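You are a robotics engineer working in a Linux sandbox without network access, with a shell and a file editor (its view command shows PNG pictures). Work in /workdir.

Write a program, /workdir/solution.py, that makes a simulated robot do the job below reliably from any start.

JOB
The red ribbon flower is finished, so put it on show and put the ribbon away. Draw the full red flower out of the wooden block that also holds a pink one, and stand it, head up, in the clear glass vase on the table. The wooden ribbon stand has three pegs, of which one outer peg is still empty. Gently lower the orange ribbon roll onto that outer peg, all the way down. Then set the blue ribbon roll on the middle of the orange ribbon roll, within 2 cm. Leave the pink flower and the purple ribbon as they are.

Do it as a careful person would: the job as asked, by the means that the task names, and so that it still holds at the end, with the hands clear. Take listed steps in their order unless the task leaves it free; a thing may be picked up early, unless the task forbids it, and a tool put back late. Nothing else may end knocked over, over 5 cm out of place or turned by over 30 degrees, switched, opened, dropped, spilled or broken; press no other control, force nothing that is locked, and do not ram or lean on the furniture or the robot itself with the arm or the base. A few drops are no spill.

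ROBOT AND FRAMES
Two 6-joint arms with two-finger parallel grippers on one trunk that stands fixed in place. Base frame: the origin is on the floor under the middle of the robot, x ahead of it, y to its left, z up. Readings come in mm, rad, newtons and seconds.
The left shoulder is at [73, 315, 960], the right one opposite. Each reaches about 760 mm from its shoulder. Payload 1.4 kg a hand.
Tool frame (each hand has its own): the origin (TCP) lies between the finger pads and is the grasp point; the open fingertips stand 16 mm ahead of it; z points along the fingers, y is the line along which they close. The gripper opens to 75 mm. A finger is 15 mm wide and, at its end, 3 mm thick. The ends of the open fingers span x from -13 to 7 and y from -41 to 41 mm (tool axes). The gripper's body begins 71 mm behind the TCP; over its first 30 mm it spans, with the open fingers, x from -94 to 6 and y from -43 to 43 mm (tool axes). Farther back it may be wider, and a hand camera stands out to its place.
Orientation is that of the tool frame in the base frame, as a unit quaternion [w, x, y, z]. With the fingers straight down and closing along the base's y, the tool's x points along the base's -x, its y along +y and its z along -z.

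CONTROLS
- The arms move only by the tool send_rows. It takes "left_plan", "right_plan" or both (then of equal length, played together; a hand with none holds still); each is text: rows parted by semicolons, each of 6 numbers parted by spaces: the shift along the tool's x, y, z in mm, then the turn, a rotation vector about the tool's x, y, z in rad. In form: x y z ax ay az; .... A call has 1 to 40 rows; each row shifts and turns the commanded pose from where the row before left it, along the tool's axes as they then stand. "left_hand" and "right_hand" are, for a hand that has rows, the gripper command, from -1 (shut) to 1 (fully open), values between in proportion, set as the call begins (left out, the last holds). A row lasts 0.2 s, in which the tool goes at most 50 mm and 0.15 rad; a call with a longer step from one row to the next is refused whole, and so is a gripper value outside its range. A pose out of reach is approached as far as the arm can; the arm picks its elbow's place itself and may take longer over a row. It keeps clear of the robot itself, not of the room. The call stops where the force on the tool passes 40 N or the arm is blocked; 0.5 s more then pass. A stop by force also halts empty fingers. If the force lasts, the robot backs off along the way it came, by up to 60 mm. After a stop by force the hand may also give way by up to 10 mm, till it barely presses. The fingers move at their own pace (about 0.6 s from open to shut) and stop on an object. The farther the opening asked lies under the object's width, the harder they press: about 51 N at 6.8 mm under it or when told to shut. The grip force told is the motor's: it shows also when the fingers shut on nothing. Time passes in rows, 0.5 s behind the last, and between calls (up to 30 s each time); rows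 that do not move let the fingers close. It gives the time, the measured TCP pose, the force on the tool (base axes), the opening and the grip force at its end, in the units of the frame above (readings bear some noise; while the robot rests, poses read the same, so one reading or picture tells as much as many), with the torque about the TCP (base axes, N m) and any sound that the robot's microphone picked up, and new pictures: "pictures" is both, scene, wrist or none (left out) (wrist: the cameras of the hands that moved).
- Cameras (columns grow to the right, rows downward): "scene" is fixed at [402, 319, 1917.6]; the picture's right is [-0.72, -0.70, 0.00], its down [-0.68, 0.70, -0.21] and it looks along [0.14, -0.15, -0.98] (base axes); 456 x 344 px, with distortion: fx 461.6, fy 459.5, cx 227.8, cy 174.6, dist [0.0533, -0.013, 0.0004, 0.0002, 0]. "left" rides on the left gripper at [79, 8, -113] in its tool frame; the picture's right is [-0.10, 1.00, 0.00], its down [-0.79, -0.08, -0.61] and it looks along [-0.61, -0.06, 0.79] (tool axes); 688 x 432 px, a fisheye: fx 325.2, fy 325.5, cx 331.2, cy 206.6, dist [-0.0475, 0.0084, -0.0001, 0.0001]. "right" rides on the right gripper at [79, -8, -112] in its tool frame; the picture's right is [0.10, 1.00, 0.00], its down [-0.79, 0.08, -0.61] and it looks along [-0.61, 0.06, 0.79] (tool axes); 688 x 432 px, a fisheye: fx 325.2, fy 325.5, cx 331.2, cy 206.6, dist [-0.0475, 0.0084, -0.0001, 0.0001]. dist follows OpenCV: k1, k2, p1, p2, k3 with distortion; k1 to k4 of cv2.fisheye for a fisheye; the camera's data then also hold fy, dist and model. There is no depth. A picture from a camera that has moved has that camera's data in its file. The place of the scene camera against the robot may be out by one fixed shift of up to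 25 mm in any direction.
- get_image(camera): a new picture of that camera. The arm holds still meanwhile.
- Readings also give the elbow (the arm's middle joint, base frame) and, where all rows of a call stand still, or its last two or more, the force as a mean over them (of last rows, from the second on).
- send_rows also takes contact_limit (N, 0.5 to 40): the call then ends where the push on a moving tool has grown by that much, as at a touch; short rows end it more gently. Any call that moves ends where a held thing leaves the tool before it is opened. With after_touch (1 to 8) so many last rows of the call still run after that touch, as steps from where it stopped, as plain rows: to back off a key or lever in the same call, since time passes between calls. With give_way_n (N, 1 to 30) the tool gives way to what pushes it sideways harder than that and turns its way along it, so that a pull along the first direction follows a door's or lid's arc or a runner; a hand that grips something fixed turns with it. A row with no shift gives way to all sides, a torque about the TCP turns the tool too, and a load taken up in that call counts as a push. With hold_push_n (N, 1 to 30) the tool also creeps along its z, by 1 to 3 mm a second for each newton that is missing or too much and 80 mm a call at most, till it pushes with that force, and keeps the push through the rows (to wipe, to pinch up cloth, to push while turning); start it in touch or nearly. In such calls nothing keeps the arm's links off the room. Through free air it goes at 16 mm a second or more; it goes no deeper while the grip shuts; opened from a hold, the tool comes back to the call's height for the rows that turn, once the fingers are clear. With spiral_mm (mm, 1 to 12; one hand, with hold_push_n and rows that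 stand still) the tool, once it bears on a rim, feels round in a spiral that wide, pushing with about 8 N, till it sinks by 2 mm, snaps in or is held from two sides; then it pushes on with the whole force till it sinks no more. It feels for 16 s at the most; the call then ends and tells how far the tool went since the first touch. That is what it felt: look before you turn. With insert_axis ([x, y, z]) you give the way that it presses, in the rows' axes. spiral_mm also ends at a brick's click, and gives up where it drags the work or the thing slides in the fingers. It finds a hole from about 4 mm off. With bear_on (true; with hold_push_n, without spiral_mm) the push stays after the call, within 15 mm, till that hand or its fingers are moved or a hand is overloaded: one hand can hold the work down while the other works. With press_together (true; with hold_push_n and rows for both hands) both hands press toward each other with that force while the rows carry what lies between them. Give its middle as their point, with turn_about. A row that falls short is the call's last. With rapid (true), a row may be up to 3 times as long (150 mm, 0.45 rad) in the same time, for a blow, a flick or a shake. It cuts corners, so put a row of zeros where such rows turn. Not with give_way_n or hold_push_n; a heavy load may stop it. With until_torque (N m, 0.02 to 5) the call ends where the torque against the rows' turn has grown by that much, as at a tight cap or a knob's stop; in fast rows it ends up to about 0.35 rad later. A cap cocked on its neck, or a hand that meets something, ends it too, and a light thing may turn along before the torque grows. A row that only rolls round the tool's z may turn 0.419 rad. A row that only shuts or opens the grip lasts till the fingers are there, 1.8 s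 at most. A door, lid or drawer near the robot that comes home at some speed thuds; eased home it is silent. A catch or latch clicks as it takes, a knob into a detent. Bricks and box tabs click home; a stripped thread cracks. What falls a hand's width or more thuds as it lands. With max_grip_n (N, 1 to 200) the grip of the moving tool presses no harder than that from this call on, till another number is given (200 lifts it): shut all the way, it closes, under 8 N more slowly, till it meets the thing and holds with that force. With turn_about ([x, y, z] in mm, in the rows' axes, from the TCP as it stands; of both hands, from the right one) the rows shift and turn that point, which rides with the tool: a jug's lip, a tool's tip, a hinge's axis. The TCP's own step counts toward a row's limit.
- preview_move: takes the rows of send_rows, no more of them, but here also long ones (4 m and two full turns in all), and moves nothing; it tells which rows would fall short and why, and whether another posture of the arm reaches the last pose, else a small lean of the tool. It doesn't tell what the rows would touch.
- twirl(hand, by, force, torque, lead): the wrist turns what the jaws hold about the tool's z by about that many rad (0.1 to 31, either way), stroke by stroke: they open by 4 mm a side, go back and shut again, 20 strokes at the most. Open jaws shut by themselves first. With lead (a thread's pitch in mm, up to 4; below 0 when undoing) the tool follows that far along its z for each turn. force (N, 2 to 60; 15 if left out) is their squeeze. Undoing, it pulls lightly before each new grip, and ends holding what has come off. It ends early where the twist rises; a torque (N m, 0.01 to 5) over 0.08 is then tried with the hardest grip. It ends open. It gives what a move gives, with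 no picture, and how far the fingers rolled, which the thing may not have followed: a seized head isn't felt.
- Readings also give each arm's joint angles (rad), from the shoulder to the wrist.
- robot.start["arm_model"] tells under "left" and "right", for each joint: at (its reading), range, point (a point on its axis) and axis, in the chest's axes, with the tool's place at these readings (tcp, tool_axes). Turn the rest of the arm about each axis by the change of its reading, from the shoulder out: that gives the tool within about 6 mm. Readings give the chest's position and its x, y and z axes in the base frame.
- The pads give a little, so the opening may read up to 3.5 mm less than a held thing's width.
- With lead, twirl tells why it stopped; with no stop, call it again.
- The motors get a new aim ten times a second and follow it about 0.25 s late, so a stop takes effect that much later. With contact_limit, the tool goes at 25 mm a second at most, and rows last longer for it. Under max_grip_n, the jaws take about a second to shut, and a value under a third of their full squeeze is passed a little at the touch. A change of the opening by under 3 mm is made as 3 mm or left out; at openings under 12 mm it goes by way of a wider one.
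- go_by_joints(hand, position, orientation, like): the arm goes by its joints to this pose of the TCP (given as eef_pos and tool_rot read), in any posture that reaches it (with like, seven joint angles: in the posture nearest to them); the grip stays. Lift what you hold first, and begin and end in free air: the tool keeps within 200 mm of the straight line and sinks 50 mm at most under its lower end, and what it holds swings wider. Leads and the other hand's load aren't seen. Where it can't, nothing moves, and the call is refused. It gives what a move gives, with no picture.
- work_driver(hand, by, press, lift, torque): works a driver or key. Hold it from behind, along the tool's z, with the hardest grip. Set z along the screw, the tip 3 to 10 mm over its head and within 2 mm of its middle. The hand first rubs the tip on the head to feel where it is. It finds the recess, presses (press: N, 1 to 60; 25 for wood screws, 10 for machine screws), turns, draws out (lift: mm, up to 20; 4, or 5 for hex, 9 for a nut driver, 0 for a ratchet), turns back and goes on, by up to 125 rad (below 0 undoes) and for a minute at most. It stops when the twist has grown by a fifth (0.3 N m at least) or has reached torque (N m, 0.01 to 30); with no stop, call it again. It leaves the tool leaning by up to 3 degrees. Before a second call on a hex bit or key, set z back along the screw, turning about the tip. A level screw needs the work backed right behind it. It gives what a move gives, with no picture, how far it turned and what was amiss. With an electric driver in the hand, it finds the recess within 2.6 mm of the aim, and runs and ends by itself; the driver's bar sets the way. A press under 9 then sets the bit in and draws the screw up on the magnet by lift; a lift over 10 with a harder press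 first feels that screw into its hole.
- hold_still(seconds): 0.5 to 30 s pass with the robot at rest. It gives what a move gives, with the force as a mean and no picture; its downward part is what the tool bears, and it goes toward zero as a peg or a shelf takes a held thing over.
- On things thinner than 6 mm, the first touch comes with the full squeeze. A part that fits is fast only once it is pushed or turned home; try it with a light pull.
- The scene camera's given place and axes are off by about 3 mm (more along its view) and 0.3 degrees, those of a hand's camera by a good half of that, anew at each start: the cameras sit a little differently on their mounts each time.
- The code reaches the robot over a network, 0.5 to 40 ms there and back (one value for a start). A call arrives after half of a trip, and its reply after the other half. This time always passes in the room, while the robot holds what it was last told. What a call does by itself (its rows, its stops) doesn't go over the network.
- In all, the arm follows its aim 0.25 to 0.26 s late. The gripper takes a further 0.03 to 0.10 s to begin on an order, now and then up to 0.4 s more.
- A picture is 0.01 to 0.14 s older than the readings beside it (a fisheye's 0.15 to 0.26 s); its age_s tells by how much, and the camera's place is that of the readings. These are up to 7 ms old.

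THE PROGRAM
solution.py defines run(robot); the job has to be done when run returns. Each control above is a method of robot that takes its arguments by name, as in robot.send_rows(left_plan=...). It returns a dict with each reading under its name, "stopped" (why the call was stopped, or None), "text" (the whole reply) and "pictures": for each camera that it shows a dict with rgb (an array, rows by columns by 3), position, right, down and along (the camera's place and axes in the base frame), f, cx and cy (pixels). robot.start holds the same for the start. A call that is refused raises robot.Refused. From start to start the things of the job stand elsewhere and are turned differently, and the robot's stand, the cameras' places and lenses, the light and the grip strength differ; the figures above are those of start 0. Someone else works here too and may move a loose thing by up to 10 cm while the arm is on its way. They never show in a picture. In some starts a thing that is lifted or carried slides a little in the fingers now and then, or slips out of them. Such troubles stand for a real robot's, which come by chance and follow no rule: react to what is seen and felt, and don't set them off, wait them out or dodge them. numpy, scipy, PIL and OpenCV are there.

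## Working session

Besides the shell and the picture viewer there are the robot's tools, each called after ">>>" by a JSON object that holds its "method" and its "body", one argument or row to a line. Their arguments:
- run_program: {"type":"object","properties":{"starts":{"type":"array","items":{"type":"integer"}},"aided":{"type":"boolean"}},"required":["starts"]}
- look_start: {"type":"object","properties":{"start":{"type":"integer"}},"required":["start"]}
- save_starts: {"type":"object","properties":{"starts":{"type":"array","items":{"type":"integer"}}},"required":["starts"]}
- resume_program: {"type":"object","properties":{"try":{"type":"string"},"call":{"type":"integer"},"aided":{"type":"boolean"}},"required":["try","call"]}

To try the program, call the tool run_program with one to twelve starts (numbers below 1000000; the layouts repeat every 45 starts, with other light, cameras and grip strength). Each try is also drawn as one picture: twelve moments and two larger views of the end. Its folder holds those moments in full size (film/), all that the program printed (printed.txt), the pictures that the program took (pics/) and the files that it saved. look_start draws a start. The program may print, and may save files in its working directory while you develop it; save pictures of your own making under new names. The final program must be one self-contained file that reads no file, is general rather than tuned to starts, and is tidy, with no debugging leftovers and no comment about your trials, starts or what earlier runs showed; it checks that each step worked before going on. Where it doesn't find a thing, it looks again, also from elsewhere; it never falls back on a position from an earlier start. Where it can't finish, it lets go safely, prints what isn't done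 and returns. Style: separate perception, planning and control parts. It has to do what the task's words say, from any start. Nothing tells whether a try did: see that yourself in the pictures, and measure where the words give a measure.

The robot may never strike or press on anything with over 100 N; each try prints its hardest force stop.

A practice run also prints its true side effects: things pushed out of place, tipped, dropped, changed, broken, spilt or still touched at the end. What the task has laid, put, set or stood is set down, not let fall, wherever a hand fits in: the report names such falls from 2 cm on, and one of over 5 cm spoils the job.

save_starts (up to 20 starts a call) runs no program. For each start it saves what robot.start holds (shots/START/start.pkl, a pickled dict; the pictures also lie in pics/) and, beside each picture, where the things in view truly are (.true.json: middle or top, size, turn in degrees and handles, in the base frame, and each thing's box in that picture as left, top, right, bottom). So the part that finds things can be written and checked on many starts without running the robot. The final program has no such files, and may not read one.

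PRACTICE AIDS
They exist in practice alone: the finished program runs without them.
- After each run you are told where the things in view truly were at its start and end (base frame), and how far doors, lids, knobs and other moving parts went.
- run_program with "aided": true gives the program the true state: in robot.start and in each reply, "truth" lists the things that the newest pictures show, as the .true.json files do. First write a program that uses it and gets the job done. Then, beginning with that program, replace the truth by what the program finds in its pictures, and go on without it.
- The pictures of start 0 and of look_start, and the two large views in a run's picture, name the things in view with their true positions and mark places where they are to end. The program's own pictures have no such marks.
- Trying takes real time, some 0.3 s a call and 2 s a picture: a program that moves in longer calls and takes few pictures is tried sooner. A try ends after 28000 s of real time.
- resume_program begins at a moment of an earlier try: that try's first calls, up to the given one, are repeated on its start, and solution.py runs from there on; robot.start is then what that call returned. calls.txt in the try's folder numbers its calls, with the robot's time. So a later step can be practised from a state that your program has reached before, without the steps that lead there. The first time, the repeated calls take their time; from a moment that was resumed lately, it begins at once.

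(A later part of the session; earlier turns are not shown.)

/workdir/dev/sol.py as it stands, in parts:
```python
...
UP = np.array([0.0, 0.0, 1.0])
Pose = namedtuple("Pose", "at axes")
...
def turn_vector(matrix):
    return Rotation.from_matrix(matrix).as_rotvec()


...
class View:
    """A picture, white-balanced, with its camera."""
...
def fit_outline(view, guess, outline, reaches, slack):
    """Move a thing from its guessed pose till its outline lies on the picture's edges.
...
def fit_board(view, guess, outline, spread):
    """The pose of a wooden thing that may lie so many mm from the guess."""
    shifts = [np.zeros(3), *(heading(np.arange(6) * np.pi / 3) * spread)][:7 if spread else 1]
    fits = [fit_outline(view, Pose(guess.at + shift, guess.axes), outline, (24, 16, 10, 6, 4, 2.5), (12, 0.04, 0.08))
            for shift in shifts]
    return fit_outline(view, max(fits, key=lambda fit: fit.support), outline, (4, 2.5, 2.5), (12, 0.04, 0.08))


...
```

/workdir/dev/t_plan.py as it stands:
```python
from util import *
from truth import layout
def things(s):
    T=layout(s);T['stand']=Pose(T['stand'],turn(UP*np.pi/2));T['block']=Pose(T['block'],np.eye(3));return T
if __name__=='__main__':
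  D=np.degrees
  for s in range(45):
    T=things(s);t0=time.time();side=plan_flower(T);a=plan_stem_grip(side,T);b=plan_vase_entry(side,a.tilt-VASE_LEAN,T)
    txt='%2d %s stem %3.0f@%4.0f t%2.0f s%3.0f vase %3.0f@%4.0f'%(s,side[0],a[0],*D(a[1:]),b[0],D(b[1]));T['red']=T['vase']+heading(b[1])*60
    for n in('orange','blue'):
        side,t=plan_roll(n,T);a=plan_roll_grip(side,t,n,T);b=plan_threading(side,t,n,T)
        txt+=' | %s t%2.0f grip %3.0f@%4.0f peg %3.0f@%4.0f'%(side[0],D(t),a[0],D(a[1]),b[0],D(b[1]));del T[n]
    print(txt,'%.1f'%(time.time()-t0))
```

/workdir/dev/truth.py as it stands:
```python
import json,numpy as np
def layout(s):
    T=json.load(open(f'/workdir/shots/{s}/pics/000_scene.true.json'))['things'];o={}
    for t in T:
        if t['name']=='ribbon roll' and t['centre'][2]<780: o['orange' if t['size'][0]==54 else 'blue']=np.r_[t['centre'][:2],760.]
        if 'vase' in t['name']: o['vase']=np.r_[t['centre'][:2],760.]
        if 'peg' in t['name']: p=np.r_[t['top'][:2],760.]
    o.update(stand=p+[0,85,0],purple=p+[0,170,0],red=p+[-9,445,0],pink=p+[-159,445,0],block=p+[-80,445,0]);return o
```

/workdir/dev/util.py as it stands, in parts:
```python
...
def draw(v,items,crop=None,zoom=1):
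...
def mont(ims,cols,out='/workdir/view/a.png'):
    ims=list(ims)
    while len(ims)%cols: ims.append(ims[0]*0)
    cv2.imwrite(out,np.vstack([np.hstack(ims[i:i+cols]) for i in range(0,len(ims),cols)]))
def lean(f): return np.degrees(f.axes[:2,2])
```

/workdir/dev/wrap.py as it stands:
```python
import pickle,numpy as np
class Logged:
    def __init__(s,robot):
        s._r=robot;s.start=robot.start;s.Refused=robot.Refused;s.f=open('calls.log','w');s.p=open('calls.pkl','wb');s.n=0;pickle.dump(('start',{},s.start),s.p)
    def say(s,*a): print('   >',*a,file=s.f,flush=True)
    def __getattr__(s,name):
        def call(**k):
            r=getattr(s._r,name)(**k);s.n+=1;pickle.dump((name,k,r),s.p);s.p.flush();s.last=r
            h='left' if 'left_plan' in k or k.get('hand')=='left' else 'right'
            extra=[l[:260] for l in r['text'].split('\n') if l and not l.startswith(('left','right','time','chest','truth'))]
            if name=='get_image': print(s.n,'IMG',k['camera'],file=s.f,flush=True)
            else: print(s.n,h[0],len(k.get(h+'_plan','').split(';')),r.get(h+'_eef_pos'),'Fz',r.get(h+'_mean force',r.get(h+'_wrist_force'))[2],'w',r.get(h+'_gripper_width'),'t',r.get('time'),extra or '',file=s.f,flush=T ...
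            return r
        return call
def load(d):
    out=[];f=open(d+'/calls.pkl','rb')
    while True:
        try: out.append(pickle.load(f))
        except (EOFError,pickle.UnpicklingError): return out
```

```bash
cd /workdir/dev; python3 - <<'EOF'
from wrap import *
from base import *
L=load('/workdir/runs/016_start1')
print(L[0][2]['left_eef_pos'],L[0][2]['left_tool_rot'],L[0][2]['right_eef_pos'],L[0][2]['right_tool_rot'])
print(L[1][1],L[3][1])
import pickle
A=pickle.load(open('/workdir/runs/005_start1/log.pkl','rb'));print(A[0]['left_eef_pos'],A[0]['right_eef_pos'])
L=load('/workdir/runs/016_start10')
print(L[32][1]);print(L[32][2]['text'][:900]);print(L[30][2]['text'][:500]);print(L[32][2].keys())
for s in range(0,45,3):
    r=pickle.load(open(f'/workdir/shots/{s}/start.pkl','rb'));print(s,r['left_eef_pos'],r['left_tool_rot'],r['right_eef_pos'],r['right_tool_rot'])
EOF
```

```text
[397.3, 300.3, 886.3] [0.001, 0.001, 1.0, -0.003] [397.5, -299.2, 884.7] [0.001, -0.003, 1.0, 0.003]
{'left_plan': '-0.100 -0.200 -35.900 0.000 0.000 0.000;-0.000 -0.200 -35.900 0.000 0.000 0.000;-0.100 -0.200 -36.000 0.000 0.000 0.000;-0.100 -0.300 -35.900 0.000 0.000 0.000;0 0 0 0 0 0'} {'right_plan': '-0.100 0.200 -29.100 0.000 0.000 0.000;-0.000 0.100 -29.000 0.000 0.000 0.000;-0.100 0.200 -29.100 0.000 0.000 0.000;-0.000 0.200 -29.000 0.000 0.000 0.000;-0.100 0.200 -29.100 0.000 0.000 0.000;0 0 0 0 0 0'}
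[397.3, 300.3, 886.3] [397.5, -299.2, 884.7]
{'left_plan': '-32.200 -0.800 -2.900 0.000 -0.000 -0.000;-32.100 -0.900 -3.000 0.000 -0.000 -0.000;-32.200 -0.800 -2.900 0.000 0.000 0.000;-32.200 -0.900 -2.900 0.000 0.000 -0.000;-32.200 -0.800 -3.000 0.000 0.000 0.000;-1.700 -1.200 15.100 -0.069 0.035 -0.070;-1.100 -3.300 13.200 -0.070 0.037 -0.068;-0.200 -5.200 11.200 -0.071 0.039 -0.066;0.800 -6.700 9.000 -0.071 0.041 -0.065;2.000 -7.800 6.600 -0.072 0.042 -0.062;3.200 -8.600 4.400 -0.073 0.044 -0.061;4.500 -8.900 1.900 -0.075 0.044 -0.058;6.000 -8.900 -0.400 -0.076 0.044 -0.056;7.300 -8.500 -2.800 -0.077 0.045 -0.054;8.800 -7.800 -4.900 -0.079 0.045 -0.052;10.200 -6.600 -6.900 -0.081 0.044 -0.050;11.400 -5.200 -8.700 -0.082 0.043 -0.048;12.600 -3.500 -10.400 -0.084 0.042 -0.046;13.600 -1.500 -11.700 -0.085 0.041 -0.044;14.600 0.700 -12.800 -0.087 0.039 -0.044;15.200 3.000 -13.600 -0.088 0.037 -0.042;15.900 5.400 -14.100 -0.089 0.034 -0.041;14.700 0.600 31.600 0.000 0.000 -0.000;14.800 0.700 31.600 0.000 0.000 -0.000;14.700 0.600 31.600 0.000 0.000 -0.000;0 0 0 0 0 0'}
time: 52.1
left_eef_pos: [567.2, 481.1, 1066.0]
left_tool_rot: [0.607, 0.307, 0.67, -0.296]
left_wrist_force: [-5.4, -6.2, -2.0]
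left_wrist_torque: [0.0, -0.01, 0.03]
left_gripper_width: 1.2
left_grasp_force: 51.8
left_joint angles: [-0.648, 0.974, 0.0, 0.499, 1.227, 0.098, -1.107]
left_elbow: [250.1, 444.0, 1108.1]
left hand out of reach, approached as far as the arm can: row 4 (row 4: the arm can't take that pose from this posture; short by 16.0 mm and 0.0 rad)
right_eef_pos: [229.2, -480.2, 993.5]
right_tool_rot: [-0.003, 0.381, 0.925, 0.001]
right_wrist_force: [1.2, -1.9, 1.0]
right_wrist_torque: [-0.02, 0.0, -0.06]
right_gripper_width: 75.0
right_grasp_force: 0.0
right_joint angles: [-0.812, 0.079, 0.0, 1.691, 1.379, 1.571, -0.03]
right_elbow: [88.0, -330.0, 1222.9]
left joints allow a turn about the tool's z of: [0.873, 0.0]
chest position: [0.1, -0.1, 960.1]
chest axes: [[1.0, 0.0
time: 49.9
left_eef_pos: [567.9, 481.9, 940.9]
left_tool_rot: [0.603, 0.302, 0.673, -0.303]
left_wrist_force: [0.1, -1.4, -0.9]
left_mean force: [-0.87, -2.26, -1.99]
left_wrist_torque: [0.04, 0.03, 0.02]
left_gripper_width: 1.2
left_grasp_force: 51.8
left_joint angles: [-0.648, 0.949, 0.0, 1.045, 0.757, 0.096, -1.134]
left_elbow: [247.0, 441.9, 1114.0]
right_eef_pos: [229.2, -480.2, 993.5]
right_tool_rot: [-0.003, 0.381, 0.925, 0.001]
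right_wrist_force: [1.2, -1.4, 0.2]
right_mean force: [1.16,
dict_keys(['stopped', 'text', 'time', 'left_eef_pos', 'left_tool_rot', 'left_wrist_force', 'left_wrist_torque', 'left_gripper_width', 'left_grasp_force', 'left_joint angles', 'left_elbow', 'left hand out of reach, approached as far as the arm can', 'right_eef_pos', 'right_tool_rot', 'right_wrist_force', 'right_wrist_torque', 'right_gripper_width', 'right_grasp_force', 'right_joint angles', 'right_elbow', "left joints allow a turn about the tool's z of", 'chest position', 'chest axes', 'truth', 'pictures'])
0 [261.1, 591.3, 896.3] [0.001, -0.002, 1.0, 0.008] [399.7, -300.1, 886.1] [0.006, -0.004, 1.0, -0.003]
3 [302.0, 302.3, 886.2] [-0.007, 0.0, 1.0, 0.003] [397.5, -300.9, 883.9] [0.001, -0.001, 1.0, 0.003]
6 [290.6, 565.5, 879.1] [0.001, -0.003, 1.0, -0.003] [395.9, -297.3, 884.1] [-0.003, -0.005, 1.0, 0.004]
9 [306.3, 302.3, 884.2] [0.001, 0.0, 1.0, 0.002] [393.7, -296.9, 884.3] [-0.006, -0.005, 1.0, 0.003]
12 [307.0, 300.5, 885.0] [0.004, 0.003, 1.0, 0.003] [396.8, -297.8, 884.2] [0.0, -0.003, 1.0, 0.003]
15 [378.7, 406.7, 885.0] [0.001, 0.004, 1.0, -0.003] [397.6, -297.8, 884.1] [0.001, -0.004, 1.0, 0.002]
18 [379.3, 408.6, 886.1] [0.003, 0.005, 1.0, 0.003] [396.8, -299.8, 884.3] [0.0, -0.005, 1.0, -0.003]
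21 [378.8, 409.5, 885.7] [0.004, 0.001, 1.0, -0.002] [395.3, -297.0, 884.2] [-0.004, -0.004, 1.0, 0.005]
24 [305.7, 302.7, 885.1] [0.001, 0.0, 1.0, 0.005] [397.9, -303.0, 884.4] [0.002, 0.0, 1.0, -0.004]
27 [306.3, 301.3, 884.8] [0.002, 0.003, 1.0, 0.003] [397.6, -300.8, 884.1] [0.001, 0.001, 1.0, 0.002]
30 [307.6, 301.8, 884.7] [0.004, 0.002, 1.0, 0.003] [397.3, -299.8, 884.2] [0.001, -0.005, 1.0, -0.003]
33 [306.5, 300.7, 884.8] [0.003, 0.001, 1.0, -0.001] [398.3, -301.2, 884.2] [0.002, 0.001, 1.0, 0.002]
36 [307.1, 300.3, 885.4] [0.004, 0.001, 1.0, -0.003] [398.6, -298.8, 884.2] [0.004, -0.005, 1.0, -0.002]
39 [379.0, 408.9, 885.5] [0.002, 0.005, 1.0, 0.004] [397.1, -300.7, 884.4] [0.0, 0.0, 1.0, 0.004]
42 [283.5, 575.5, 876.2] [0.002, 0.003, 1.0, 0.006] [395.8, -300.7, 884.3] [-0.003, -0.001, 1.0, 0.003]
```

```bash
cd /workdir/dev; python3 - <<'EOF'
from base import *
for d in('010_start30','011_start30','012_start30'):
    L=pickle.load(open(f'/workdir/runs/{d}/log.pkl','rb'))
    try:
        for e in L[:5]: print(d,e[0],e[1],np.array(e[3]['right_eef_pos'])-e[1],e[3]['time'])
    except Exception as ex: print(d,ex)
A=pickle.load(open('/workdir/runs/005_start1/log.pkl','rb'))
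for r in A[:3]: print(r['right_eef_pos'],r['left_eef_pos'],r['time'])
for r in A[9:12]: print(r['right_eef_pos'],r['left_eef_pos'],r['time'])
from wrap import load
for n,k,r in load('/workdir/runs/016_start1')[:5]: print(r['right_eef_pos'],r['left_eef_pos'],r['time'],r['left_joint angles'])
EOF
head -30 ../runs/012_start30/solution.py; head -8 ../runs/008_start2/solution.py; head -5 ../runs/013_start11/log.txt
```

```text
010_start30 tuple index out of range
011_start30 tuple index out of range
012_start30 hold [ 397.3 -299.8  884.2] [0.  0.1 0. ] 20.6
012_start30 hold [ 397.3 -299.8  884.2] [0.  0.1 0. ] 41.1
012_start30 hold [ 397.3 -299.8  884.2] [0. 0. 0.] 61.6
012_start30  [ 560.02 -329.98  919.99] [-0.62  2.48  2.61] 63.3
012_start30 hold [ 560.02 -329.98  919.99] [-1.32  1.58  1.81] 83.8
[397.5, -299.2, 884.7] [397.3, 300.3, 886.3] 0.0
[440.4, -389.4, 902.8] [397.3, 300.5, 886.3] 1.6
[470.8, -398.7, 847.2] [397.3, 300.5, 886.3] 3.2
[425.3, -148.2, 930.2] [397.2, 300.5, 886.3] 15.1
[425.1, -148.0, 930.3] [300.9, 200.0, 950.6] 17.1
[425.0, -148.0, 930.2] [349.0, 1.9, 998.4] 19.4
[397.5, -299.2, 884.7] [397.3, 300.3, 886.3] 0.0 [-0.003, 0.464, 0.0, 1.625, 1.051, 1.564, -0.005]
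[397.5, -299.2, 884.7] [397.2, 301.4, 1010.2] 1.5 [-0.007, 0.442, 0.0, 1.162, 1.531, 1.564, -0.007]
[397.5, -299.1, 884.7] [229.7, 480.7, 996.6] 3.8 [-0.81, 0.08, 0.0, 1.676, 1.389, 1.574, -0.023]
[396.9, -298.3, 1010.3] [229.7, 480.8, 996.5] 5.4 [-0.81, 0.08, 0.0, 1.677, 1.389, 1.574, -0.023]
[231.8, -479.3, 999.2] [229.6, 480.8, 996.5] 7.8 [-0.81, 0.08, 0.0, 1.677, 1.389, 1.574, -0.023]
import sys; sys.path.insert(0,'/workdir/dev')
from base import *
def run(robot):
    a=Arm4(robot,'right');rng=np.random.default_rng(0)
    for i in range(3): a.hold(20)
    p0=np.array([560,-330,920.]);R0=ori(0,40)
    a.go(p0,R0)
    for i in range(10): a.hold(20)
    for i in range(20): a.go(p0+rng.uniform(-40,40,3),ori(rng.uniform(-20,20),40+rng.uniform(-5,15),rng.uniform(-10,10)),tag='walk')
    a.go(p0,R0)
    for i in range(10): a.hold(20)
    for n,st in((1,1),(5,1),(1,.3)):
        for i in range(40): a.go(p0+[0,0,-st*(i+1 if i<20 else 39-i)],R0,n=n,tag='z')
    for i in range(20): a.go(p0+[.1*(i%2),0,0],R0,n=1,tag='dither')
    for i in range(20): a.go(p0+[.1*(i%2),0,0]+[3,3,-4],R0,n=1,tag='dither2')
    a.save()
import sys; sys.path.insert(0,'/workdir/dev')
from base import *
def run(robot):
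    h='right'; r=robot.start; cmd=list(pose(r,h)); L=[]
    def to(ps,tag,still=0):
        rs=[]
        for p,R in ps:
            rs+=rows(cmd[0],cmd[1],p,R); cmd[:]=p,R
1 left [ 229.5  481.2 1014.9] None F [0.28, -0.74, -2.32] w 75.0 0.0 t 2.5 
2 right [ 227.9 -479.4 1018.4] None F [-2.58, 2.9, -3.18] w 75.0 0.1 t 4.8 
3 right [ 366.4 -234.9  944.7] None F [-4.42, -0.94, -1.65] w 75.0 0.1 t 7.6 
4 right [ 413.2 -226.   812.6] None F [-6.44, -1.51, -0.23] w 75.0 0.1 t 9.3 
5 right [ 397.7 -229.6  816.7] None F [3.67, 0.82, -1.21] w 75.0 0.1 t 10.9 
```

```bash
cd /workdir/dev; python3 - <<'EOF'
from wrap import *
L=load('/workdir/runs/016_start1')
for i,(n,k,r) in enumerate(L):
    if 'left_eef_pos' in r: p=r['left_eef_pos']
    if n=='get_image': print(i,p,[(t['centre'],t['tilt'],t['foot_top_z']) for t in r.get('truth',[]) if t['name']=='finished flower' and t['centre'][0]>450],[t['centre'] for t in r['truth'] if 'vase' in t['name']])
print([(j['at'],j['range']) for j in L[0][2]['arm_model']['left']['joints']] if 'joints' in L[0][2]['arm_model']['left'] else L[0][2]['arm_model']['left'])
EOF
```

```text
5 [229.6, 480.8, 996.5] [([571.0, 180.0, 868.0], 3, [771.0, 965.0])] [[522.0, 49.0, 825.0]]
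7 [494.6, 301.7, 882.1] [([571.0, 180.0, 868.0], 3, [771.0, 965.0])] [[522.0, 49.0, 825.0]]
11 [529.0, 241.4, 863.6] [([571.0, 180.0, 868.0], 3, [771.0, 965.0])] [[522.0, 49.0, 825.0]]
15 [560.6, 212.9, 881.1] [([571.0, 180.0, 868.0], 3, [771.0, 965.0])] [[522.0, 49.0, 825.0]]
18 [577.0, 178.9, 880.1] [([571.0, 180.0, 868.0], 3, [771.0, 965.0])] [[522.0, 49.0, 825.0]]
20 [578.9, 179.8, 880.9] [([571.0, 180.0, 869.0], 2, [772.0, 965.0])] [[522.0, 49.0, 825.0]]
24 [576.6, 180.5, 943.7] [([568.0, 180.0, 931.0], 2, [834.0, 1028.0])] [[522.0, 49.0, 825.0]]
26 [460.4, 49.5, 1003.6] [] [[522.0, 49.0, 825.0]]
31 [539.6, 52.3, 1043.0] [([543.0, 53.0, 1023.0], 12, [925.0, 1121.0])] [[522.0, 49.0, 825.0]]
34 [541.0, 52.8, 949.1] [([544.0, 53.0, 930.0], 12, [832.0, 1027.0])] [[522.0, 49.0, 825.0]]
36 [540.7, 52.9, 912.8] [([544.0, 53.0, 894.0], 12, [796.0, 991.0])] [[522.0, 49.0, 825.0]]
38 [540.7, 53.4, 896.8] [([543.0, 54.0, 877.0], 12, [780.0, 975.0])] [[522.0, 49.0, 825.0]]
40 [539.8, 54.6, 895.8] [([540.0, 57.0, 858.0], 28, [766.0, 951.0])] [[524.0, 49.0, 826.0]]
42 [479.3, 29.8, 919.9] [([537.0, 57.0, 858.0], 27, [765.0, 951.0])] [[522.0, 49.0, 825.0]]
44 [480.4, 29.3, 1037.9] [([537.0, 57.0, 858.0], 27, [765.0, 951.0])] [[522.0, 49.0, 825.0]]
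{'at': [-0.00401, 0.46391, 0.0, 1.6256, 1.04999, 1.56329, -0.00506], 'range': [[-2.58309, 3.01942], [-1.53589, 2.05949], [0.0, 0.0], [0.03491, 3.05433], [-1.53589, 1.53589], [0.03491, 3.10669], [-2.05949, 2.05949]], 'point': [[60.0, 300.0, -40.9], [80.0, 300.1, 0.0], [80.0, 300.1, 0.0], [198.1, 300.5, 236.1], [440.7, 301.5, 166.7], [480.3, 301.7, 92.8], [440.9, 301.3, 57.4]], 'axis': [[0.0, 0.0, -1.0], [-0.004, 1.0, 0.0], [0.0, 0.0, 0.0], [-0.004, 1.0, 0.0], [-0.004, 1.0, 0.0], [1.0, 0.004, 0.0021], [-0.0021, 0.0074, 1.0]], 'slides': [False, False, False, False, False, False, False], 'tcp': [397.2, 300.3, -73.7], 'tool_axes': [[-1.0, 0.001, -0.0021], [0.0011, 1.0, -0.0074], [0.0021, -0.0074, -1.0]]}
```

```bash
cd /workdir/dev; cat > t_tw.py <<'EOF'
from util import *
from wrap import load
from t_plan import things
def true_view(v,T,which):
    ol={'block':block_outline,'stand':stand_outline}[which];g=T[which]
    f=fit_board(v,g,ol,15);R=g.axes@f.axes.T
    return f,R,g.at-R@f.at
if __name__=='__main__':
  for d,s in(('015_start1',1),('016_start1',1),('016_start10',10)):
    T=things(s)
    for tag,p,rp,tw,_ in pickle.load(open(f'/workdir/runs/{d}/log.pkl','rb')):
        for which in{'block':['block'],'vase':['stand','block']}.get(tag,[]):
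            v=View(p);f,R,t=true_view(v,T,which)
            if f.support<.3: continue
            print(d,tag,which,'sup %.2f'%f.support,'twist',np.degrees(turn_vector(rp.axes.T@R@rp.axes)),'offset',R@rp.at+t-rp.at)
            if tag=='vase' and which=='stand':
                v.origin=R@v.origin+t;v.axes=R@v.axes
                for sl in(.001,.05):
                    r=fit_outline(v,Pose(T['vase']+UP*130,np.eye(3)),rim_outline,(8,5,3,2.5),(10,sl,.01));print('  rim',r.at-T['vase'],r.support,lean(r),np.linalg.norm(r.at-v.origin)/np.linalg.norm(T['vase']+UP*130-v.origin))
                cv2.imwrite('../view/a.png',draw(v,[(r,rim_outline),(Pose(T['stand'].at,T['stand'].axes),stand_outline)],zoom=2))
EOF
python3 t_tw.py
```

```text
015_start1 block block sup 0.96 twist [-1.37 -2.19 -3.44] offset [-2.49  5.43  4.99]
015_start1 vase stand sup 0.89 twist [ 1.73 -0.02 -4.09] offset [-5.5  -0.24 -0.02]
  rim [  1.75   0.56 127.54] 0.7333333333333333 [-0.01  0.  ] 1.0113206585174523
  rim [  2.64   0.56 126.62] 0.875 [-1.12  0.16] 1.0162087025944133
015_start1 vase block sup 1.00 twist [ 1.37 -0.54 -4.98] offset [ 3.95  1.95 -3.13]
016_start1 block block sup 0.96 twist [-1.22 -2.13 -3.37] offset [-2.86  5.47  4.54]
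016_start1 vase stand sup 0.87 twist [ 1.64  0.04 -4.17] offset [-4.98  0.41  0.23]
  rim [  1.78   0.47 127.76] 0.7583333333333333 [-0.01  0.  ] 1.0109226013485975
  rim [  2.67   0.45 126.83] 0.85 [-1.11  0.14] 1.0159040924293352
016_start1 vase block sup 1.00 twist [ 1.29 -0.03 -4.49] offset [ 3.04  0.49 -3.05]
016_start10 block block sup 0.98 twist [-1.31 -2.    0.58] offset [ 3.84 -0.7   5.78]
```

View /workdir/view/a.png

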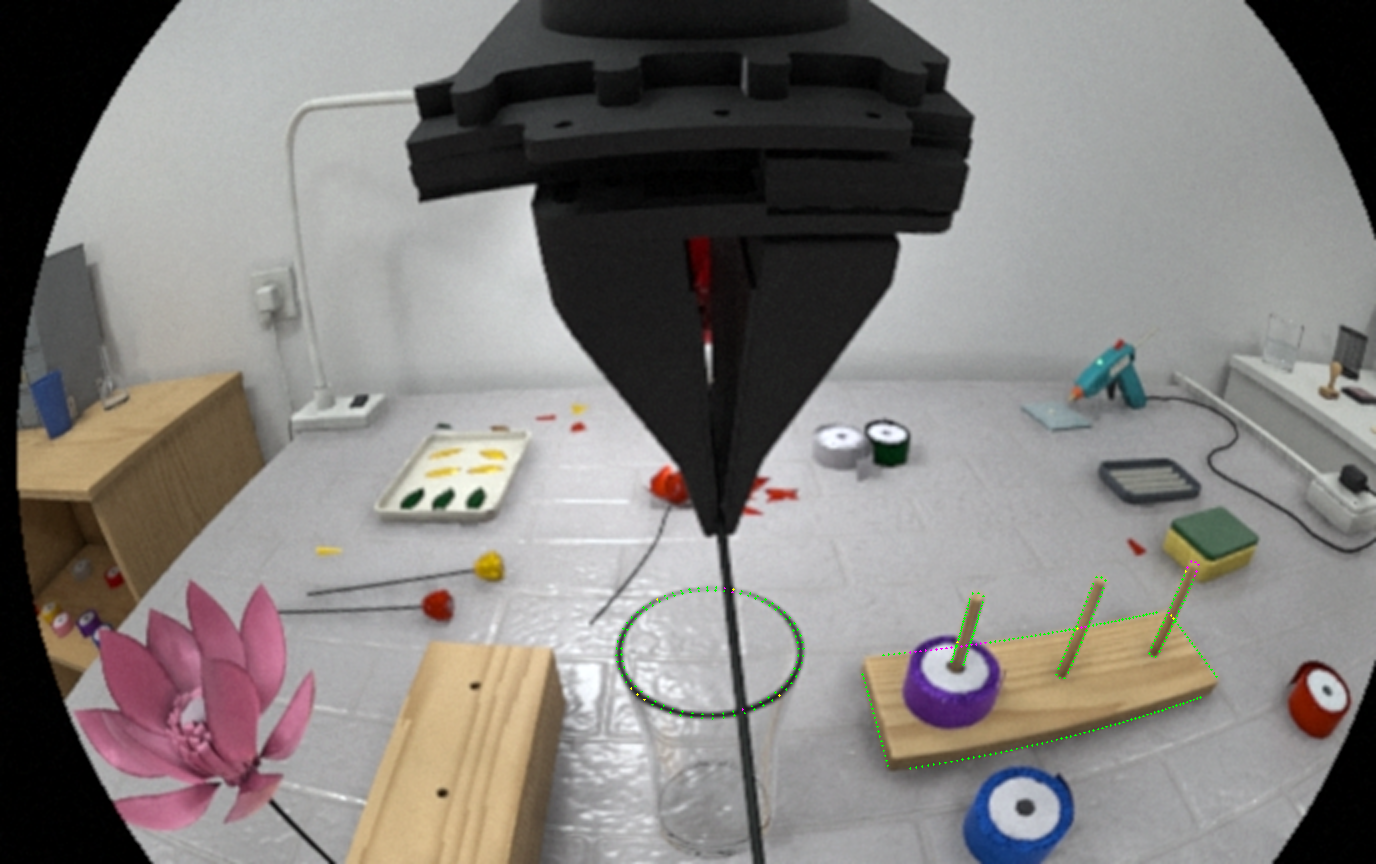

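```bash
cd /workdir/dev; cat > t_rim.py <<'EOF'
from util import *
from t_plan import things
ims=[]
for d,s in(('015_start1',1),('016_start1',1)):
    T=things(s)
    for tag,p,rp,tw,TT in pickle.load(open(f'/workdir/runs/{d}/log.pkl','rb')):
        if tag in('in','down','back'):
            v=View(p)
            r=fit_outline(v,Pose(T['vase']+UP*130,np.eye(3)),rim_outline,(24,16,8,5,3,2.5),(10,.03,.01));print(tag,rp.at,'rim',r.at-T['vase'],r.support,lean(r))
            ims.append(draw(v,[],(r.at-UP*15,260),zoom=1.5))
mont(ims,4)
EOF
python3 t_rim.py
```

```text
in [542.1  53.2 952.7] rim [  7.99   5.45 128.99] 0.5416666666666666 [ 2.1  -2.93]
in [541.6  53.8 910.3] rim [  3.02   1.23 132.57] 0.6916666666666667 [ 1.8  -3.84]
down [539.   55.6 904.3] rim [  3.58   0.37 133.04] 0.7166666666666667 [ 2.02 -3.62]
back [479.8  29.7 932.5] rim [  3.67  -6.3  134.15] 0.35 [ 0.64 -3.87]
in [541.   52.8 949.1] rim [  2.35  -1.42 126.2 ] 0.5083333333333333 [10.15 -0.45]
in [540.7  52.9 912.8] rim [  2.81   1.59 132.58] 0.7083333333333334 [ 2.   -3.62]
down [540.7  53.4 896.8] rim [  2.66  -0.27 133.23] 0.6 [ 1.99 -3.64]
back [479.3  29.8 919.9] rim [ -0.96   6.9  137.29] 0.2833333333333333 [-4.03 -4.35]
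```

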